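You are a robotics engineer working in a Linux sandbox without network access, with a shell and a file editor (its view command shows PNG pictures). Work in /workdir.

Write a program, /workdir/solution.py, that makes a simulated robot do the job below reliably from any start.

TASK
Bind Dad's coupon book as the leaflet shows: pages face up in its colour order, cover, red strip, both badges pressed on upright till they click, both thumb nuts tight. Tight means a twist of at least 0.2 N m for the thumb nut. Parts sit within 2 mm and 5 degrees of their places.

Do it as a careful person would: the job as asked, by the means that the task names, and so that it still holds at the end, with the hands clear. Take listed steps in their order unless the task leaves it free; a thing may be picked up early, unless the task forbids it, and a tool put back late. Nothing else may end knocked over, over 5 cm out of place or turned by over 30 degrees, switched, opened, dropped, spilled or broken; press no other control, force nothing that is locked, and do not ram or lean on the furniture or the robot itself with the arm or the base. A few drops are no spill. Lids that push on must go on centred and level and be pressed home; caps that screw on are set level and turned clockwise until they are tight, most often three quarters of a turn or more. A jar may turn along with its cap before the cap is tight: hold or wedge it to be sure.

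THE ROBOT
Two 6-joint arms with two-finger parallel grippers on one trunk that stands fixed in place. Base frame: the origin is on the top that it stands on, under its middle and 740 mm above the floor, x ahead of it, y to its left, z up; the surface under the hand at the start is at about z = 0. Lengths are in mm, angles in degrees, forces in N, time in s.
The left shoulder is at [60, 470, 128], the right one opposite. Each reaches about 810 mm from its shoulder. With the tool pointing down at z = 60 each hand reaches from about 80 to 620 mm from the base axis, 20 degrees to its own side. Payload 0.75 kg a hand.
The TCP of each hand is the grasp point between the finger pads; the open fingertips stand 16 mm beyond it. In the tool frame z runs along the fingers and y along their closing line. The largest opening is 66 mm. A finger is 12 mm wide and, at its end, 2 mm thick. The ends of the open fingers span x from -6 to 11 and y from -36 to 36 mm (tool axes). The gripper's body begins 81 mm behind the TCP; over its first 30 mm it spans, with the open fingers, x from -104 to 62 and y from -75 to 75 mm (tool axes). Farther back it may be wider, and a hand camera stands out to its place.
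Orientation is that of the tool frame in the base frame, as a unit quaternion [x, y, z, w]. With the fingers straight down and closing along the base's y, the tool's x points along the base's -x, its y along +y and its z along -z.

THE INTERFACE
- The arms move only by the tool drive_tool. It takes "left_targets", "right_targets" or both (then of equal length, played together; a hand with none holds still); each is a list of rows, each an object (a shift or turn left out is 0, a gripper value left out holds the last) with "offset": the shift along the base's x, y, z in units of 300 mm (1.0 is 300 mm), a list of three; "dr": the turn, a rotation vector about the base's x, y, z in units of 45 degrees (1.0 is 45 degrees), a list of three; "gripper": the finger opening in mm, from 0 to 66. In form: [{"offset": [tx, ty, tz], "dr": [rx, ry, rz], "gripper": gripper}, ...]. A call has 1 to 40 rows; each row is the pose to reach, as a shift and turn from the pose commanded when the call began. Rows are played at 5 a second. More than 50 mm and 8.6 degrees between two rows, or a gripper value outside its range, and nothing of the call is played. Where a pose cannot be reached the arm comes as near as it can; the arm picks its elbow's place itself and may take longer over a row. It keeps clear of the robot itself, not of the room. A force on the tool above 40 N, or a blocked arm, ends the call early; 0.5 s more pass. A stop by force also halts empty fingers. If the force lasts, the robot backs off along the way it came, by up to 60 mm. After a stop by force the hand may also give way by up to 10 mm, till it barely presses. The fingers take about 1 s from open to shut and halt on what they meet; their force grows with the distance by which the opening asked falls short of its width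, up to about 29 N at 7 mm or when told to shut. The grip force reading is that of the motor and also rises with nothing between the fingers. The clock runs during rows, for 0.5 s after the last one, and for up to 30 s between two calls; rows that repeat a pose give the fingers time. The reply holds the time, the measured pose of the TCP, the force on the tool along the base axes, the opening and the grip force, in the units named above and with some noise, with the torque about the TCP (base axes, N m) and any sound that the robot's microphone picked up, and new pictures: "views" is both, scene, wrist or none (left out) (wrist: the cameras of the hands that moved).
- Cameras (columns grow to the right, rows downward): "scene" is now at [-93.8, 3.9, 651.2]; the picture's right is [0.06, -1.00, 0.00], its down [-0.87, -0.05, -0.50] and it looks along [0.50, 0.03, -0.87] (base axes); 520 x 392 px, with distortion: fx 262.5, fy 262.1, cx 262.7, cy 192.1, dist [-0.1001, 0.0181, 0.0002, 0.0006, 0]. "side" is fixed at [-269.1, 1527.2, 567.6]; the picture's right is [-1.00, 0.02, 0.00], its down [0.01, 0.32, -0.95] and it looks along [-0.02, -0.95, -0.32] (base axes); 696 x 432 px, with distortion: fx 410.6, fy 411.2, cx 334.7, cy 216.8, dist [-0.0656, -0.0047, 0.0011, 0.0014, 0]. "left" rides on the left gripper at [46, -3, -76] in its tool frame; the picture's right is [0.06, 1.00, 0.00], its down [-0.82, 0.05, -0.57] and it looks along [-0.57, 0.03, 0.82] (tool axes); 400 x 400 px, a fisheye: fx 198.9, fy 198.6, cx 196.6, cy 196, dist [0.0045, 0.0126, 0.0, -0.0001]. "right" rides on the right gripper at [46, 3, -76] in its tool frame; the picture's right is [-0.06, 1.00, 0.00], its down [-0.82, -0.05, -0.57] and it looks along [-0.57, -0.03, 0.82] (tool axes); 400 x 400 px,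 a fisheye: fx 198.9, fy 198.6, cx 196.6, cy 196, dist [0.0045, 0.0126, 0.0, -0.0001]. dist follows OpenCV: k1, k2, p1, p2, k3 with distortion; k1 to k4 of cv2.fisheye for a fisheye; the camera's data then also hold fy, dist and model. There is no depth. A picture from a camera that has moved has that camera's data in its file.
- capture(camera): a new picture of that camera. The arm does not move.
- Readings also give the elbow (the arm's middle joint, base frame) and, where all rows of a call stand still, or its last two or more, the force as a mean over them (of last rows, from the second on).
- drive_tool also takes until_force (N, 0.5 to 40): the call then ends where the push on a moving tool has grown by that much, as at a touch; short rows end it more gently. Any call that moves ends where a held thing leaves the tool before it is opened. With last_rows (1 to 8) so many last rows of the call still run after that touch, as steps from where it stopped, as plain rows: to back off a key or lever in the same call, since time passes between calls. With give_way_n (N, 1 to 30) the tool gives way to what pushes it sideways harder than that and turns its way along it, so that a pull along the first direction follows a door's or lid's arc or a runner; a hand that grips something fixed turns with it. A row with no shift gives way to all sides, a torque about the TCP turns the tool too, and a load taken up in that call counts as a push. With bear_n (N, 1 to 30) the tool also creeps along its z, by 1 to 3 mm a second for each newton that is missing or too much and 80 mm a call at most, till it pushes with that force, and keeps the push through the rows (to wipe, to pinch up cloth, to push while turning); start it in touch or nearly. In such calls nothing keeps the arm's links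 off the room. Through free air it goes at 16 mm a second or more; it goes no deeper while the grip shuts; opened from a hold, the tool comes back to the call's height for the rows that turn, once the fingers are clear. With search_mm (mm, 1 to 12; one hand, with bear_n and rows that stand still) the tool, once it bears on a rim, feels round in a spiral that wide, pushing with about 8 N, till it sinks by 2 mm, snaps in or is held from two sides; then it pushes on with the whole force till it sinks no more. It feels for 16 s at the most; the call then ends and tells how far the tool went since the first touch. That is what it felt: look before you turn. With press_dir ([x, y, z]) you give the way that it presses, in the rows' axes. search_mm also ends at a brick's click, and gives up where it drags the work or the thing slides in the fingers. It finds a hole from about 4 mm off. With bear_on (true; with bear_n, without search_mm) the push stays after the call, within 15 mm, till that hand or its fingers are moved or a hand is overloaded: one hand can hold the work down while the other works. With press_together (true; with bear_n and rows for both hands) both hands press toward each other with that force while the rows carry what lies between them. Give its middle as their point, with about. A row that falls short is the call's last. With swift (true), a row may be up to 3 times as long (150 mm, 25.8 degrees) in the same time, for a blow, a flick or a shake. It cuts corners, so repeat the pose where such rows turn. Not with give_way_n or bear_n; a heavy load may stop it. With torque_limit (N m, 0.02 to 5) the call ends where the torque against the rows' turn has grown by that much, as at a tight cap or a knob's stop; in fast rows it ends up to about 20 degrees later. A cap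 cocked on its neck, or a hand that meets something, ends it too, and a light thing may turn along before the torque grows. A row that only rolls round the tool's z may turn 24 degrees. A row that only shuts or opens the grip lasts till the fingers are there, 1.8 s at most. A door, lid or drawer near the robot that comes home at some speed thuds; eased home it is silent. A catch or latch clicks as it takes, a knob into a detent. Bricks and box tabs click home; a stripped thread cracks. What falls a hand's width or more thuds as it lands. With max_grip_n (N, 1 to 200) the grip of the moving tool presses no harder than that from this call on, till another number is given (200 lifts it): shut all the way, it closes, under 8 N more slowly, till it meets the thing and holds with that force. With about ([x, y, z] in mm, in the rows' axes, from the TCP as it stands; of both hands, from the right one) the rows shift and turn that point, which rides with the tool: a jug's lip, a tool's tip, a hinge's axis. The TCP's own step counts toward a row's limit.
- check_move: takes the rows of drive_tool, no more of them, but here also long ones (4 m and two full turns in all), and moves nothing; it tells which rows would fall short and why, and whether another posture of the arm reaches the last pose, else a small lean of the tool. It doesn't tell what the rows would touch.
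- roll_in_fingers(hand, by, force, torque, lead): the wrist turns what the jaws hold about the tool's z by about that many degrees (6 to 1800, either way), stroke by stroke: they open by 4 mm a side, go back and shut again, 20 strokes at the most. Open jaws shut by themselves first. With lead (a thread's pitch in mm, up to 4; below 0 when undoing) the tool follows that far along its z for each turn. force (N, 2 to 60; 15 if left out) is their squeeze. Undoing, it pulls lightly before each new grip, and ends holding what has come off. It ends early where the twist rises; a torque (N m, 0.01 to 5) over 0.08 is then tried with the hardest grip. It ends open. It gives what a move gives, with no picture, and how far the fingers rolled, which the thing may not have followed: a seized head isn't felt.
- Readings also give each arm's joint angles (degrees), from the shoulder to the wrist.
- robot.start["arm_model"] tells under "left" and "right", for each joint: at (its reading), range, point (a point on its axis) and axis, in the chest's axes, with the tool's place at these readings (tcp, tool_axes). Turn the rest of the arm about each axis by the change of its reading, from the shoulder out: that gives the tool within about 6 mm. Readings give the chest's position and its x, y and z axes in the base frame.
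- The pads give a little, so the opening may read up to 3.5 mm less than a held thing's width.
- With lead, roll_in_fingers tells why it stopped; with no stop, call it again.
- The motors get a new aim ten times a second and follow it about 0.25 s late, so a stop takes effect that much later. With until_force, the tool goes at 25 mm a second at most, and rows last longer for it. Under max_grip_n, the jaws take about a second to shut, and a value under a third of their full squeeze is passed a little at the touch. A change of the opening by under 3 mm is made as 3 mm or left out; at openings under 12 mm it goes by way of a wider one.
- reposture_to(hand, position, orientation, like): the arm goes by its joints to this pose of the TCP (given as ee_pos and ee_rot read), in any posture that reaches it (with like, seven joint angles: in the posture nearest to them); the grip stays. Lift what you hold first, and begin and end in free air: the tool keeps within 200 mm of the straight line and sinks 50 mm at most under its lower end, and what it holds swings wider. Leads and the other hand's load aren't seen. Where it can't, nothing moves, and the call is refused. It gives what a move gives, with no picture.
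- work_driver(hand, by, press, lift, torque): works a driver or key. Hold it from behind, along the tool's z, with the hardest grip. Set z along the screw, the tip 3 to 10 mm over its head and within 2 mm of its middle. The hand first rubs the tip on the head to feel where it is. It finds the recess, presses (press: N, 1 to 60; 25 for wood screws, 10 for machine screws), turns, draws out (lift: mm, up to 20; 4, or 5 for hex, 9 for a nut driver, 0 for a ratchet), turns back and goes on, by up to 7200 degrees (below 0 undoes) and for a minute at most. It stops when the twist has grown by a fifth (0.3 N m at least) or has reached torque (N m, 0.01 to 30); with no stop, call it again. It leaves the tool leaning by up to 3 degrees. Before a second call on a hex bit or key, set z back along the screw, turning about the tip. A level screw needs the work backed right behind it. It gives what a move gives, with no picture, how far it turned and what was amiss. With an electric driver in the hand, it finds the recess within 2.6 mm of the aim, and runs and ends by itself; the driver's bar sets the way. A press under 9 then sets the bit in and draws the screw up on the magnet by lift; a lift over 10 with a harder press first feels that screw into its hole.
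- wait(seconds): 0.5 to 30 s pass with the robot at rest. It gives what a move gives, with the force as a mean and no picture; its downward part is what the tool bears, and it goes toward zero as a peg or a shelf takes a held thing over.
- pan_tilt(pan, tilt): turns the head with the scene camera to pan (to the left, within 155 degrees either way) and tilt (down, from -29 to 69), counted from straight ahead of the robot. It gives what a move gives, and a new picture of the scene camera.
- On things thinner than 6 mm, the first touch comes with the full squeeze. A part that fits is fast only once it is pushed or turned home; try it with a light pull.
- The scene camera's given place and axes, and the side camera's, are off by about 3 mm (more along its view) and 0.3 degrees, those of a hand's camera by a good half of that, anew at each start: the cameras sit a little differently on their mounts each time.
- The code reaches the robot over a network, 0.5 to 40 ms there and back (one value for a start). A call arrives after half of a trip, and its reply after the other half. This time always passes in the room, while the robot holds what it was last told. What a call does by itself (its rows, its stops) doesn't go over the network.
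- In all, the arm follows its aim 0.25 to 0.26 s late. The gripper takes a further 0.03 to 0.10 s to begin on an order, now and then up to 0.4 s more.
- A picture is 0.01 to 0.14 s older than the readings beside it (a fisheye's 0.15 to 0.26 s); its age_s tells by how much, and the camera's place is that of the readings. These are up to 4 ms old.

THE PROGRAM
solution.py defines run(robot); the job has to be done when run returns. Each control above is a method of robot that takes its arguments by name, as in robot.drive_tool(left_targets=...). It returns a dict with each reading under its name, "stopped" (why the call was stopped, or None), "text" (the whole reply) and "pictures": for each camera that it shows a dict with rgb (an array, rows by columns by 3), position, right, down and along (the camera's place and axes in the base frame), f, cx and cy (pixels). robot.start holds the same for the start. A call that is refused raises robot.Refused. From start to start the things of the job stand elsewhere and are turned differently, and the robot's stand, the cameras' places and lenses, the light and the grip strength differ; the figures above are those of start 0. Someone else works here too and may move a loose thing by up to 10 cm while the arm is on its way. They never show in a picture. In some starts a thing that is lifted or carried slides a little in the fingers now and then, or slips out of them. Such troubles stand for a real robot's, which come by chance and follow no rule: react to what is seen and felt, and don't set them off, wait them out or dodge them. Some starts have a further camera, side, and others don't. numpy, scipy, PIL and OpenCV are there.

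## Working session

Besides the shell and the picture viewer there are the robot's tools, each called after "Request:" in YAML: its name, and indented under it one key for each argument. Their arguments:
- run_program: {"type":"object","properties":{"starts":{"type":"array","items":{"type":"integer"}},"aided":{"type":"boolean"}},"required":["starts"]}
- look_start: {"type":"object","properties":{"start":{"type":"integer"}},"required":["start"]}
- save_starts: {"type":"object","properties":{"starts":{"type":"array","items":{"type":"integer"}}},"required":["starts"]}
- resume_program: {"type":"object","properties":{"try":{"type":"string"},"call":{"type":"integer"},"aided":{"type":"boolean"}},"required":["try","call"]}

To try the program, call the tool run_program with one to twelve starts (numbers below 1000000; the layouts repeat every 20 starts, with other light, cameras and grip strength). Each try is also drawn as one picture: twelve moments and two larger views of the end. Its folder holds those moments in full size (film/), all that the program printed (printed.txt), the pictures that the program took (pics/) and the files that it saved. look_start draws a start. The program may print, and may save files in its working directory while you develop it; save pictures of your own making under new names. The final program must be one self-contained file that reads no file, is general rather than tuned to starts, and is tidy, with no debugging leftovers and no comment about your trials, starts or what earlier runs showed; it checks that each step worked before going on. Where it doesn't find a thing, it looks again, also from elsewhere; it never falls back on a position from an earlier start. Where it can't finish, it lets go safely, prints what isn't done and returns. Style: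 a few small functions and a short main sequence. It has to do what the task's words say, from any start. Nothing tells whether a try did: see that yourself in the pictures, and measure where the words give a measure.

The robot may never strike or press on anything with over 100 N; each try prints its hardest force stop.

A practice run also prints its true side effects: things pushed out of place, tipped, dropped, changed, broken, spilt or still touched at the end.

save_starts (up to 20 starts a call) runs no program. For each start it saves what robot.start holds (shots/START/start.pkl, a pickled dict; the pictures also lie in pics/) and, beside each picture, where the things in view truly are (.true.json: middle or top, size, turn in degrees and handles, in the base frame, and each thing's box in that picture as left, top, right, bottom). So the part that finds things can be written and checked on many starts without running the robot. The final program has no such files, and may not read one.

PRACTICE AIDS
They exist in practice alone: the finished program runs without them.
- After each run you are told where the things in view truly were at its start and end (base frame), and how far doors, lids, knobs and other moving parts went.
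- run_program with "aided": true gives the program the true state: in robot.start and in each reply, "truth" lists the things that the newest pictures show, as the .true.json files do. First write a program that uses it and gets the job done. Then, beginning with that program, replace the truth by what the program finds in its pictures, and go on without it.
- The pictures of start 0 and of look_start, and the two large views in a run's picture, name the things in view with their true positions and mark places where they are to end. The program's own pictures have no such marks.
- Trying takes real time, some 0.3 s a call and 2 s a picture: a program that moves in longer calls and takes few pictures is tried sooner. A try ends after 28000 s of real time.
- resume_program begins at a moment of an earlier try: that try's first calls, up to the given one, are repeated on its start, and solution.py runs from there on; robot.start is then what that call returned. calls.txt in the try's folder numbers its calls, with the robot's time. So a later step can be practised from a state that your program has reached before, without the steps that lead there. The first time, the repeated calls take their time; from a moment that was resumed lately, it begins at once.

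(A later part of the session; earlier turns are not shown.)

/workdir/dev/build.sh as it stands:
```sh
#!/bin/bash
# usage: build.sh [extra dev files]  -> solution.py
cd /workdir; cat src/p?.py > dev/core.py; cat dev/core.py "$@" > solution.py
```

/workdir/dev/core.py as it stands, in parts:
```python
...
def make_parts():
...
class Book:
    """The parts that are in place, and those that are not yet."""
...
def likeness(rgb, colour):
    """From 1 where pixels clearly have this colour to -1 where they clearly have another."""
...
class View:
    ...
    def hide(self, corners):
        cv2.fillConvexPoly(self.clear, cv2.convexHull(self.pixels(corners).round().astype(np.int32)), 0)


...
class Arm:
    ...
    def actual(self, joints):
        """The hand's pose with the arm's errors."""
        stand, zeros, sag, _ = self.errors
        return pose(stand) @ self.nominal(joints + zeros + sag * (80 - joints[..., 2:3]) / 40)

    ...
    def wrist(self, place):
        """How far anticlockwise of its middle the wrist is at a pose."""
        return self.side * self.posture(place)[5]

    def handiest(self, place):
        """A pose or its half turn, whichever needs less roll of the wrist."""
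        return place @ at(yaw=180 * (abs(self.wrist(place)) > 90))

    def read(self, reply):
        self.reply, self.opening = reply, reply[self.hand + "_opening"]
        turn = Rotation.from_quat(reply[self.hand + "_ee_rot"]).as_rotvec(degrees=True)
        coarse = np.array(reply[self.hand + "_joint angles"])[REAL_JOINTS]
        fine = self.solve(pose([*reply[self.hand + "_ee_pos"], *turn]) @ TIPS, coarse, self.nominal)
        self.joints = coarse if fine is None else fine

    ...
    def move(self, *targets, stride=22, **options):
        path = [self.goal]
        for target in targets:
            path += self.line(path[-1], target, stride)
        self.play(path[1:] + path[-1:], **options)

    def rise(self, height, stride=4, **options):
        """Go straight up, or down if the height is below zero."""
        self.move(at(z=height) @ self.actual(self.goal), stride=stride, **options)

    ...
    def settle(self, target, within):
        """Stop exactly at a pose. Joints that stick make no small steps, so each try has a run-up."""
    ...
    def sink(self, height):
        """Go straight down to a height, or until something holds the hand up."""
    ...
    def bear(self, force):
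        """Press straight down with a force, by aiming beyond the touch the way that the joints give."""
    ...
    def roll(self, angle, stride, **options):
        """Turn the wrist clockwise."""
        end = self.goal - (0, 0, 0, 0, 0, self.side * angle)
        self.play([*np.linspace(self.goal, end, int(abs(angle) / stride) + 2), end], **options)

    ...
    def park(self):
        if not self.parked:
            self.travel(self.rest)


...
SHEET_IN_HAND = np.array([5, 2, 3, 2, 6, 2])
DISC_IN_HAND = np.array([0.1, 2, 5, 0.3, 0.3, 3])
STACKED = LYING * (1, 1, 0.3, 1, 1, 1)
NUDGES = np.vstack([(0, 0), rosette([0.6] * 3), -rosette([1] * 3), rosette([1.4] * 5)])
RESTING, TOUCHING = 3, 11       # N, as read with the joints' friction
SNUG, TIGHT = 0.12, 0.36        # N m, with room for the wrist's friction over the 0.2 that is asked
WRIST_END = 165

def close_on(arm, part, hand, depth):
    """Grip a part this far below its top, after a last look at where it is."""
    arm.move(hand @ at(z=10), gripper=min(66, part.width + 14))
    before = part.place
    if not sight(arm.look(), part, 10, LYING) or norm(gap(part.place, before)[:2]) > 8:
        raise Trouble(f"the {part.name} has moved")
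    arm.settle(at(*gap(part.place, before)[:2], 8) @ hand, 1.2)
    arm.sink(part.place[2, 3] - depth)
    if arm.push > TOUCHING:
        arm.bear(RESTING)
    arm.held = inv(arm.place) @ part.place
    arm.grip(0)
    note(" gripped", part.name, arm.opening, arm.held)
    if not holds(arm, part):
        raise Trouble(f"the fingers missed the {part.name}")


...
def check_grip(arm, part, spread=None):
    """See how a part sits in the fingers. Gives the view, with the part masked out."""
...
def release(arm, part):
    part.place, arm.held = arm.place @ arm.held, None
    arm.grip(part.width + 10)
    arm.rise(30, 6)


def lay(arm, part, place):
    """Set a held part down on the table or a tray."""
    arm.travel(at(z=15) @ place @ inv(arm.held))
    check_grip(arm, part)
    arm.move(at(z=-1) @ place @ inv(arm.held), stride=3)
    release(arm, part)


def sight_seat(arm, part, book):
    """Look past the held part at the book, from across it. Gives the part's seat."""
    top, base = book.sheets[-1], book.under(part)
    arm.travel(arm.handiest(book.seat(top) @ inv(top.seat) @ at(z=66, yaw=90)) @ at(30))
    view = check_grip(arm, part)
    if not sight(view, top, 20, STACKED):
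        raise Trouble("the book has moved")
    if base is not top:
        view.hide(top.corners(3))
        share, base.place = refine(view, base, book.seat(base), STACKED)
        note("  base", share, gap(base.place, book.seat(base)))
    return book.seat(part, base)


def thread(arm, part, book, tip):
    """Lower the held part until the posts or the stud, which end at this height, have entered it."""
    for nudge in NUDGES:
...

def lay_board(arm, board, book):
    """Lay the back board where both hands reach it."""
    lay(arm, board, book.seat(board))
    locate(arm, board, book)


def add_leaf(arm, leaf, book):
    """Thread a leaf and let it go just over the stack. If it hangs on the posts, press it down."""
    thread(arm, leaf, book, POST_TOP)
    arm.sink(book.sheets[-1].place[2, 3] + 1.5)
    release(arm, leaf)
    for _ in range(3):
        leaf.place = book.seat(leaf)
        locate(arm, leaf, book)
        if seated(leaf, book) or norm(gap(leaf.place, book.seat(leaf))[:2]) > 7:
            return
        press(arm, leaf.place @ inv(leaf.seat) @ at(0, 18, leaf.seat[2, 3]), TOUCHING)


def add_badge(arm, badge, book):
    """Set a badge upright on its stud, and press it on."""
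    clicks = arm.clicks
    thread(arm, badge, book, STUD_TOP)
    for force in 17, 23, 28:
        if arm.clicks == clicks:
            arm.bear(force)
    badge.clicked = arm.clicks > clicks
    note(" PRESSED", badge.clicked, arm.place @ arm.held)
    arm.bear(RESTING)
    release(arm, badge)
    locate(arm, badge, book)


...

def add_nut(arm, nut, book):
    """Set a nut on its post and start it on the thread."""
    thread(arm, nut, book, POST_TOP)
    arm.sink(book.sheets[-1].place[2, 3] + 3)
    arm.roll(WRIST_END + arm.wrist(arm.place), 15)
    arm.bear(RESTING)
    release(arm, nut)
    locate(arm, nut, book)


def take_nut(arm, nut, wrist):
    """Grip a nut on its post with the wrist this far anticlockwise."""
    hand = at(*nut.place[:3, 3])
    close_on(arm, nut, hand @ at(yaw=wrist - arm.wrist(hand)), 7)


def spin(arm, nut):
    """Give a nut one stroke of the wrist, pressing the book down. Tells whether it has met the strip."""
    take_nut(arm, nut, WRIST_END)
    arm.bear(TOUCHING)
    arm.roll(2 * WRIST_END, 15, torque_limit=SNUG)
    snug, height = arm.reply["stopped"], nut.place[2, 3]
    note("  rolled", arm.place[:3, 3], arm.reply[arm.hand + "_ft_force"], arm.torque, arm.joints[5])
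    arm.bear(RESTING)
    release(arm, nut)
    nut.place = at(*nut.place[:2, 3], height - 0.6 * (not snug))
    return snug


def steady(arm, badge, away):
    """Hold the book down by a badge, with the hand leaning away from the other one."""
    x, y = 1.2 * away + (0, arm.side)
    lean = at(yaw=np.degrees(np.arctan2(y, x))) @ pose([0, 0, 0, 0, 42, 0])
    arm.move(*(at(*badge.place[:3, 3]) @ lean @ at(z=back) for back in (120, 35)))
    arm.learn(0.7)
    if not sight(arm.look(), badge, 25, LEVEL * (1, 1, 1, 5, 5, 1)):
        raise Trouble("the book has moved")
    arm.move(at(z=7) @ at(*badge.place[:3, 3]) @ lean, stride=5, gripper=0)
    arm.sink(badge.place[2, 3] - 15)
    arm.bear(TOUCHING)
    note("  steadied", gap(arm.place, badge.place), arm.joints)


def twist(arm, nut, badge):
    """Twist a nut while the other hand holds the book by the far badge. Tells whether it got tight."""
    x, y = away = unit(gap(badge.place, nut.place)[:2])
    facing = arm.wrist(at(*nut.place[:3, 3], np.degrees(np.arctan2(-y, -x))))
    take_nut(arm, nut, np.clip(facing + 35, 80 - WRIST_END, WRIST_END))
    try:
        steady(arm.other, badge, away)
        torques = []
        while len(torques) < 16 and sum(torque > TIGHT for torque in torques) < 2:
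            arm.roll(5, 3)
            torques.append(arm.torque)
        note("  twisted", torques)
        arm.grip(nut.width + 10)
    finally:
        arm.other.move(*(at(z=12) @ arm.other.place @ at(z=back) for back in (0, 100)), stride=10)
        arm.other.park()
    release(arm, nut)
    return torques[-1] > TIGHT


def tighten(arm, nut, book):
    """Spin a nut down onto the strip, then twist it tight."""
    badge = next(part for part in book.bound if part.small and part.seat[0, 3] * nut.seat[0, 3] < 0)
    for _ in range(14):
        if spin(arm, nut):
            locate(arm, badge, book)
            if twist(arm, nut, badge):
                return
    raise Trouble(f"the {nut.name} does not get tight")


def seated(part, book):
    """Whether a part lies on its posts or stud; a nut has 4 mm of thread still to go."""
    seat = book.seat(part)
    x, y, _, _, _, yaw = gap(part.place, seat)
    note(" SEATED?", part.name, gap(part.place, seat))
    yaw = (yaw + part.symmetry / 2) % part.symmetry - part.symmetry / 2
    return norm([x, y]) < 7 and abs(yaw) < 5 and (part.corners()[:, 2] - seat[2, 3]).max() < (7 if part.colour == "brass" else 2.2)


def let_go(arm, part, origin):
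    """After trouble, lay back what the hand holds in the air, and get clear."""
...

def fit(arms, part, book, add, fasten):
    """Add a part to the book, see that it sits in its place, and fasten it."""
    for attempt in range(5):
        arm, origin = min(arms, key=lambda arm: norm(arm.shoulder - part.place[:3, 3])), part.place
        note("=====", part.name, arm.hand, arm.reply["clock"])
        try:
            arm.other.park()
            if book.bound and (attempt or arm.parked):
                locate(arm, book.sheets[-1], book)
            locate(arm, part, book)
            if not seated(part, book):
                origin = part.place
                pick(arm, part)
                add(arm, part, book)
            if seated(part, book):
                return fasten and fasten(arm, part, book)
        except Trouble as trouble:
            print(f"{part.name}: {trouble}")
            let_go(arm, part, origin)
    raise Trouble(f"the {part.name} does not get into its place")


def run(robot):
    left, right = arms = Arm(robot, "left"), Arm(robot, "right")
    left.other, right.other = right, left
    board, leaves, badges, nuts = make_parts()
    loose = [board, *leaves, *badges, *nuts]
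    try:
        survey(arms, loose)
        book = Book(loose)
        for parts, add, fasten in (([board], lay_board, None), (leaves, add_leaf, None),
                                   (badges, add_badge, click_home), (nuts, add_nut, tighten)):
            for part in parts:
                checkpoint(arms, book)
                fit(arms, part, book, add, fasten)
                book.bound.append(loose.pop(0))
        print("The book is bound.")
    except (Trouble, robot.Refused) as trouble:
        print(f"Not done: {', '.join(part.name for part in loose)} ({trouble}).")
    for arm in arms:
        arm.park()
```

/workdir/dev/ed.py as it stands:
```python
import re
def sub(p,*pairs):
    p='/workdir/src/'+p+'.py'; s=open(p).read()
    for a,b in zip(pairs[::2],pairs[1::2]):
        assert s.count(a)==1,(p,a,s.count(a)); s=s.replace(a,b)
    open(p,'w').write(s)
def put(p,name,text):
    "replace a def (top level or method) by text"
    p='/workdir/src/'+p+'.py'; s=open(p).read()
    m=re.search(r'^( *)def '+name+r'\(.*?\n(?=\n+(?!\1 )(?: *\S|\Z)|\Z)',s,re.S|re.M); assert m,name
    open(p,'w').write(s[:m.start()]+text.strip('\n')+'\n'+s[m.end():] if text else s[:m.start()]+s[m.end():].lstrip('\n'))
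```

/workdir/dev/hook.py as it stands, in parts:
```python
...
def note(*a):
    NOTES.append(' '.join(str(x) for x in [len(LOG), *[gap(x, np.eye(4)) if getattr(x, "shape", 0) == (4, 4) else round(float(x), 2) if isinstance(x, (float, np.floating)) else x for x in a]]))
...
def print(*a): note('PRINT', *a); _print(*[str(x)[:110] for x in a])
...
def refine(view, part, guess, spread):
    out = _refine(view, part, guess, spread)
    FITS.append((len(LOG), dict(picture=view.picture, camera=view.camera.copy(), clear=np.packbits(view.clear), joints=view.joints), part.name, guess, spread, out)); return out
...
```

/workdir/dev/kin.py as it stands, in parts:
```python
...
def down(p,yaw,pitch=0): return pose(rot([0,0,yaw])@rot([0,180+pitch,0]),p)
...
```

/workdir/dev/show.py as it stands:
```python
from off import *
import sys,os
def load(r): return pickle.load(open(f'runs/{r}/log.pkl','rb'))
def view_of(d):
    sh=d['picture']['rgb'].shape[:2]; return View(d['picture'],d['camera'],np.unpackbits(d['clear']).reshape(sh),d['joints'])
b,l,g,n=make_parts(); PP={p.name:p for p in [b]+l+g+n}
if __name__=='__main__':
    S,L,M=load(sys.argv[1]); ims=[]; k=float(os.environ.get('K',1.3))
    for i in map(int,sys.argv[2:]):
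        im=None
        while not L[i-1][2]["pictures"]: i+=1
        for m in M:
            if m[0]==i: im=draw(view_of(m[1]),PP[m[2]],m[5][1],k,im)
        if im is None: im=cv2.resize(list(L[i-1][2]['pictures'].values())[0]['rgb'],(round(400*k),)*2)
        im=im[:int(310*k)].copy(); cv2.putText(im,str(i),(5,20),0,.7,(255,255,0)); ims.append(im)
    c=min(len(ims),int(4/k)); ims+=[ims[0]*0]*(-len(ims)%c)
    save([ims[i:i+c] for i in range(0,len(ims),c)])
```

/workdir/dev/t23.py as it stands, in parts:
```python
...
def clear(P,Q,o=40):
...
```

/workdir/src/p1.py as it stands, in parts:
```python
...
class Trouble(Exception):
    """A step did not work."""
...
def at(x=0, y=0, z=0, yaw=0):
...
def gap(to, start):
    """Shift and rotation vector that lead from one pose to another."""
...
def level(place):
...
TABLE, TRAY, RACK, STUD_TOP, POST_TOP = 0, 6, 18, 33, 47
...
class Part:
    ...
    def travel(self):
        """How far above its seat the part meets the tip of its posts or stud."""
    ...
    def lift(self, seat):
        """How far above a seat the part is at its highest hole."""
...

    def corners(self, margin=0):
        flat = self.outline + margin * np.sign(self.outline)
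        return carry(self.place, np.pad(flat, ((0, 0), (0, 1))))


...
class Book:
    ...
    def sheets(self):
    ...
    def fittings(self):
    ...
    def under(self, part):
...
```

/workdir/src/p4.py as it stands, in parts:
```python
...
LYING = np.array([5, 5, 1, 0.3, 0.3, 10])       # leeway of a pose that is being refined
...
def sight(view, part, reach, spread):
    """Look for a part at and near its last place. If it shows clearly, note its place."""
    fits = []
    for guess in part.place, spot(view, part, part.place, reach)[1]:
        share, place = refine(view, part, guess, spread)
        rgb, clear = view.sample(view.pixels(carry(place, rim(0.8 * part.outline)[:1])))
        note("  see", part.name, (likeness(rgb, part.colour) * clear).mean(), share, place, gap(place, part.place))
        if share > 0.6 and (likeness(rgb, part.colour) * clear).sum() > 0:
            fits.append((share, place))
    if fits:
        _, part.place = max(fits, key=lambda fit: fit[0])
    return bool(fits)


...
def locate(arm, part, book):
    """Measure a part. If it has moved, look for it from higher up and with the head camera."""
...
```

```bash
cd /workdir && PYTHONPATH=$PYTHONPATH:dev python3 - <<'EOF'
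from ed import *
sub('p4','''(likeness(rgb, part.colour) * clear).sum() > 0:''','''(likeness(rgb, part.colour) * clear).sum() > -0.3 * clear.sum():''')
s=open('src/p4.py').read().rstrip('\n')+'''


def locate_book(arm, book):
    """Measure the book by its top sheet, or by its badges once both are on."""
    if len(book.fittings) < 2:
        return locate(arm, book.sheets[-1], book)
    star, heart = book.fittings[:2]
    for badge in star, heart:
        locate(arm, badge, book)
    x, y = gap(heart.place, star.place)[:2]
    middle = at(*(star.place + heart.place)[:3, 3] / 2, np.degrees(np.arctan2(y, x)))
    for part in book.bound:
        part.place = middle @ at(*-(star.seat + heart.seat)[:3, 3] / 2) @ part.seat


'''
open('src/p4.py','w').write(s)
sub('p5','DISC_IN_HAND = np.array([0.1, 2, 5, 0.3, 0.3, 3])','DISC_IN_HAND = np.array([0.3, 2, 0.6, 0.3, 0.3, 20])',
'''RESTING, TOUCHING = 3, 11       # N, as read with the joints' friction
SNUG, TIGHT = 0.12, 0.36        # N m, with room for the wrist's friction over the 0.2 that is asked
''','''RUBS = (4, 0), (-4, 0), (0, 0), (0, 4), (0, -4), (0, 0)
RESTING, TOUCHING, FIRM = 3, 11, 16     # N, as read with the joints' friction
SNUG, TIGHT = 0.12, 0.28                # N m, with a margin over the 0.2 that is asked
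''',
'''    arm.move(hand @ at(z=10), gripper=min(66, part.width + 14))''','''    arm.move(hand @ at(z=10), gripper=min(66, part.width + 14))''',
'''    arm.move(*(at(*badge.place[:3, 3]) @ lean @ at(z=back) for back in (120, 35)))''',
'''    arm.move(*(at(*badge.place[:3, 3]) @ lean @ at(z=back) for back in (120, 35)), gripper=66)''',
'''            torques.append(arm.torque)''','''            torques.append(arm.torque - np.mean(arm.idling))''',
'''    badge = next(part for part in book.bound if part.small and part.seat[0, 3] * nut.seat[0, 3] < 0)''',
'''    badge = next(part for part in book.fittings if part.seat[0, 3] * nut.seat[0, 3] < 0)''')
put('p5','pick','''
def pick(arm, part, seat):
    """Take a part with the hand turned so that it can reach the seat. A badge's flats are at 15 degrees."""
    turn = min((at(yaw=yaw + 15 * part.small) for yaw in (0, 180)),
               key=lambda turn: max(abs(arm.wrist(place @ turn)) for place in (part.place, seat)))
    on_rack = abs(part.corners()[:, 2] - part.thickness - RACK).max() < 2.2
    arm.travel(at(z=40) @ part.place @ turn)
    close_on(arm, part, part.place @ turn, 9 if on_rack and not part.small else 6)
    if part.small:
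        check_grip(arm, part, LYING)
    arm.rise(25, 6)
''')
put('p5','sight_seat','''
def sight_seat(arm, part, book):
    """Look past the held part at the book, from across it. Gives the part's seat."""
    top, base = book.sheets[-1], book.under(part)
    arm.travel(arm.handiest(book.seat(top) @ inv(top.seat) @ at(z=66, yaw=90)) @ at(30))
    view = check_grip(arm, part)
    for fitting in book.fittings:
        view.hide(np.vstack([fitting.corners(2), fitting.corners(2) - (0, 0, fitting.thickness)]))
    if not sight(view, top, 20, STACKED):
        raise Trouble("the book has moved")
    if base is not top:
        view.hide(top.corners(3))
        share, base.place = refine(view, base, book.seat(base), STACKED)
        note("  base", share, gap(base.place, book.seat(base)))
    return book.seat(part, base)
''')
put('p5','thread','''
def thread(arm, part, book):
    """Lower the held part until its posts or its stud have entered it."""
    clicks = arm.clicks
    for nudge in NUDGES:
        seat = sight_seat(arm, part, book)
        if part.colour == "brass":
            seat, arm.held = arm.handiest(seat), at(*arm.held[:3, 3])
        hand = seat @ at(*nudge, part.travel) @ inv(arm.held)
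        arm.move(at(z=13) @ hand)
        arm.settle(at(z=1.5) @ hand, 0.5)
        arm.sink(hand[2, 3] - 7.5)
        check_grip(arm, part)
        note(" PROBE", part.name, part.lift(seat) - part.travel, gap(part.place, seat @ at(*nudge, part.travel)))
        if arm.clicks > clicks or part.lift(seat) < part.travel - 3 and askew(part, seat) < 3:
            return
        arm.rise(20)
    raise Trouble(f"the {part.name} does not go on")
''')
put('p5','press','''
def press(arm, place, force, rubs=()):
    """Press on a place with the shut fingers, and rub it to and fro. Tells whether it clicked."""
    place, clicks = arm.handiest(level(place)), arm.clicks
    arm.travel(place @ at(z=20), gripper=0)
    arm.settle(place @ at(z=6), 1.2)
    arm.sink(place[2, 3])
    arm.bear(force)
    arm.move(*(at(*rub) @ arm.actual(arm.goal) for rub in rubs), stride=1.5)
    arm.bear(RESTING)
    arm.rise(30, 6)
    return arm.clicks > clicks
''')
put('p5','lay_board','''
def lay_board(arm, board, book):
    """Lay the back board where both hands reach it."""
    lay(arm, board, book.seat(board))
''')
put('p5','add_leaf','''
def add_leaf(arm, leaf, book):
    """Thread a leaf and let it go just over the stack."""
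    thread(arm, leaf, book)
    arm.sink(book.sheets[-1].place[2, 3] + 1.5)
    release(arm, leaf)
    leaf.place = book.seat(leaf)


def flatten(arm, leaf, book):
    """If a leaf hangs on the posts, rub it down."""
    for attempt in range(6):
        note(" LIFT", leaf.name, leaf.lift(book.seat(leaf)), gap(leaf.place, book.seat(leaf)))
        if leaf.lift(book.seat(leaf)) < 1.6 + 0.3 * attempt:
            return
        press(arm, leaf.place @ at(0, 18 - leaf.seat[1, 3]), TOUCHING, RUBS)
        leaf.place[2, 3] = book.seat(leaf)[2, 3]
        locate(arm, leaf, book)
    raise Trouble(f"the {leaf.name} does not lie flat")
''')
put('p5','add_badge','''
def add_badge(arm, badge, book):
    """Set a badge upright on its stud, and press it on."""
    clicks = arm.clicks
    thread(arm, badge, book)
    for force in 17, 23, 28:
        if arm.clicks == clicks:
            arm.bear(force)
    arm.bear(RESTING)
    release(arm, badge)
    badge.clicked = arm.clicks > clicks
    note(" PRESSED", badge.clicked)
''')
put('p5','add_nut','''
def add_nut(arm, nut, book):
    """Set a nut on its post and start it on the thread."""
    thread(arm, nut, book)
    arm.sink(book.sheets[-1].place[2, 3] + 3)
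    arm.roll(WRIST_END + arm.wrist(arm.place), 15)
    arm.bear(RESTING)
    release(arm, nut)
''')
put('p5','spin','''
def spin(arm, nut):
    """Give a nut one stroke of the wrist, pressing the book down. Tells whether it has met the strip."""
    take_nut(arm, nut, WRIST_END)
    arm.bear(FIRM)
    arm.roll(2 * WRIST_END, 15, torque_limit=SNUG)
    snug, height = arm.reply["stopped"], nut.place[2, 3]
    note("  rolled", arm.place[:3, 3], arm.reply[arm.hand + "_ft_force"], arm.torque, arm.joints[5])
    if not snug:
        arm.idling.append(arm.torque)
        height -= 0.6
    arm.bear(RESTING)
    release(arm, nut)
    nut.place = at(*nut.place[:2, 3], height)
    return snug
''')
put('p5','seated','''
def seated(part, book):
    """Whether a part is on its posts or stud, and the right way round."""
    seat = book.seat(part)
    note(" SEATED?", part.name, gap(part.place, seat))
    entered = part.clicked or part.lift(seat) < part.travel - 2
    return entered and norm(gap(part.place, seat)[:2]) < 7 and askew(part, seat) < 5
''')
put('p5','fit','''
def fit(arms, part, book, add, fasten):
    """Add a part to the book, see that it sits in its place, and fasten it."""
    origin = part.place
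    for _ in range(5):
        arm = min(arms, key=lambda arm: norm(arm.shoulder - part.place[:3, 3]) + 80 * arm.parked)
        note("=====", part.name, arm.hand, arm.reply["clock"])
        try:
            arm.other.park()
            locate(arm, part, book)
            if apart := norm(gap(part.place, book.seat(part) @ inv(part.seat))[:2]) > 90:
                origin = part.place
            if book.bound and (apart or part.small):
                locate_book(arm, book)
            if not (seated(part, book) or part.clicked):
                pick(arm, part, book.seat(part))
                add(arm, part, book)
                locate(arm, part, book)
            if seated(part, book):
                return fasten and fasten(arm, part, book)
        except Trouble as trouble:
            print(f"{part.name}: {trouble}")
            let_go(arm, part, origin)
    raise Trouble(f"the {part.name} does not get into its place")
''')
sub('p5','askew(part, seat) < 3','part.askew(seat) < 3','askew(part, seat) < 5','part.askew(seat) < 5')
sub('p1','''    def corners(self, margin=0):''','''    def askew(self, seat):
        return abs((gap(self.place, seat)[5] + self.symmetry / 2) % self.symmetry - self.symmetry / 2)

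    def corners(self, margin=0):''')
EOF
dev/build.sh dev/hook.py
cat > dev/t28.py <<'EOF'
# held fits of small parts with other spreads
from show import *
import glob,re
SP=[np.array(s) for s in ([0.1,2,5,.3,.3,3],[.3,2,.6,.3,.3,20],[.3,2,1,.3,.3,20],[2,2,3,.3,.3,20])]
D=[]
for d in sorted(glob.glob('runs/028_start*')):
    S,L,M=load(d[5:]); held={int(l.split()[0]) for l in open(d+'/notes.txt') if ' held ' in l and '[' in l}
    first=False
    for c,v,name,guess,spread,(share,place) in M:
        if c in held and PP[name].small:
            r=L[c-1][2]; o=r[('left' if 'left_targets' in L[c-1][1] else 'right')+'_opening']
            if spread[0]>1: first=True; o0=o; continue
            if first:
                out=[refine(view_of(v),PP[name],guess,s) for s in SP]; g=np.array([gap(inv(guess)@x[1],np.eye(4))[[0,2,5]] for x in out]); 
                if abs(o-o0)>.15 or abs(g[:,2]).max()>4: print(d[-2:],c,name[:6],o0,o,*[f'{x[0]:.2f} {y}' for x,y in zip(out,g)])
                else: D.append(g)
            first=False
print(len(D),np.mean(D,0),np.std(D,0),sep='\n')
EOF
PYTHONPATH=$PYTHONPATH:dev python3 dev/t28.py
```

```text
23 343 star b 20.7 20.7 0.75 [ 0.  -0.2 -5.8] 1.00 [ -0.05  -0.09 -10.62] 1.00 [ -0.03  -0.13 -10.6 ] 1.00 [ -0.21   0.18 -10.44]
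23 390 heart  21.1 20.7 0.77 [ 0.   -0.39 -1.92] 0.93 [  0.01  -0.05 -10.57] 0.93 [  0.02  -0.07 -10.58] 0.93 [  0.27  -0.51 -10.48]
26 488 first  23.2 23.2 0.93 [ 0.01 -0.1   0.  ] 0.97 [ 0.02 -0.06  3.91] 0.97 [ 0.03 -0.03  5.83] 0.97 [ 0.4  -0.53  3.42]
26 708 second 24.4 24.4 0.97 [ 0.   -0.17 -0.01] 0.97 [ 0.   -0.01  1.16] 1.00 [ 0.01 -0.06  4.24] 1.00 [ 0.27 -0.53  2.84]
27 712 second 24.6 23.2 0.67 [ 0.    2.86 -0.01] 0.63 [ 0.57  1.61 -3.68] 0.63 [0.3  2.24 0.41] 0.93 [ 1.56  1.47 -7.56]
27 851 second 24.6 23.5 0.90 [-0.   -1.96  0.03] 0.70 [-0.29 -0.66 -8.04] 0.83 [-0.21 -1.45  1.56] 0.90 [-1.07 -0.39  0.99]
27 875 second 23.5 23.2 0.60 [-0.   -2.78  0.02] 0.50 [ 0.01 -0.   -0.85] 0.50 [0.01 0.12 9.82] 0.57 [ 0.04 -0.08 -2.05]
30 441 first  24.9 24.6 0.97 [ 0.   -0.46 -0.03] 1.00 [-0.08 -0.23 -6.58] 1.00 [-0.03 -0.4  -1.03] 1.00 [ 0.18 -0.71 -3.34]
32 446 heart  20.9 20.6 0.53 [ 0.   -0.91 -1.45] 1.00 [ -0.09  -0.34 -15.5 ] 1.00 [ -0.02  -0.51 -15.28] 1.00 [  0.45  -1.35 -15.21]
35
[[-0.    0.1   0.01]
 [-0.    0.02  0.1 ]
 [-0.    0.05  0.06]
 [-0.15  0.32  0.08]]
[[0.   0.62 0.18]
 [0.06 0.14 0.69]
 [0.04 0.27 0.65]
 [0.28 0.71 0.74]]
```

```bash
cd /workdir && PYTHONPATH=$PYTHONPATH:dev python3 - <<'EOF'
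from ed import *
sub('p5','DISC_IN_HAND = np.array([0.3, 2, 0.6, 0.3, 0.3, 20])','DISC_IN_HAND = np.array([1.5, 2, 2, 0.3, 0.3, 20])',
 '([board], lay_board, None), (leaves, add_leaf, None),','([board], lay_board, None), (leaves, add_leaf, flatten),')
EOF
cat > dev/retwist.py <<'EOF'
_tighten = tighten
def tighten(arm, nut, book):
    _tighten(arm, nut, book)
    if nut.name.startswith("second"):
        with suppress(Trouble):
            note("RETWIST")
            locate_book(arm, book)
            first = book.fittings[2]
            locate(arm, first, book)
            twist(arm, first, book.fittings[1])
EOF
dev/build.sh dev/retwist.py dev/hook.py; python3 -m pyflakes solution.py 2>&1 | head; PYTHONPATH=$PYTHONPATH:dev python3 - <<'EOF'
from show import *
import core
core.note=lambda *a: print(*a)
b,l,g,n=make_parts(); P=[b,*l,*g,*n]
F=at(240,-20,1,170)
for p in P: p.place=F@p.seat
B=Book(P); B.bound=P[:11]; B.loose=P[11:]
core.locate=lambda *a:None
l[-1].place=at()
locate_book(None,B); print(gap(l[-1].place,F@l[-1].seat))
for p in P: print(p.name,p.travel,p.lift(B.seat(p)),p.askew(B.seat(p)))
print(seated(n[0],B))
EOF
```

```text
python3.13: No module named pyflakes
[-0.  0.  0.  0.  0. -0.]
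back board 47.0 0.0 0.0
red page 39.0 0.0 0.0
orange page 36.0 0.0 0.0
yellow page 33.0 0.0 0.0
green page 30.0 0.0 0.0
blue page 27.0 0.0 0.0
white page 24.0 0.0 0.0
cover 21.0 0.0 0.0
strip 18.0 0.0 0.0
star badge 4.0 0.0 0.0
heart badge 4.0 0.0 0.0
first thumb nut 13.0 0.0 1.3877787807814457e-15
second thumb nut 13.0 0.0 1.3877787807814457e-15
 SEATED? first thumb nut [ 0.  0.  0.  0.  0. -0.]
True
```

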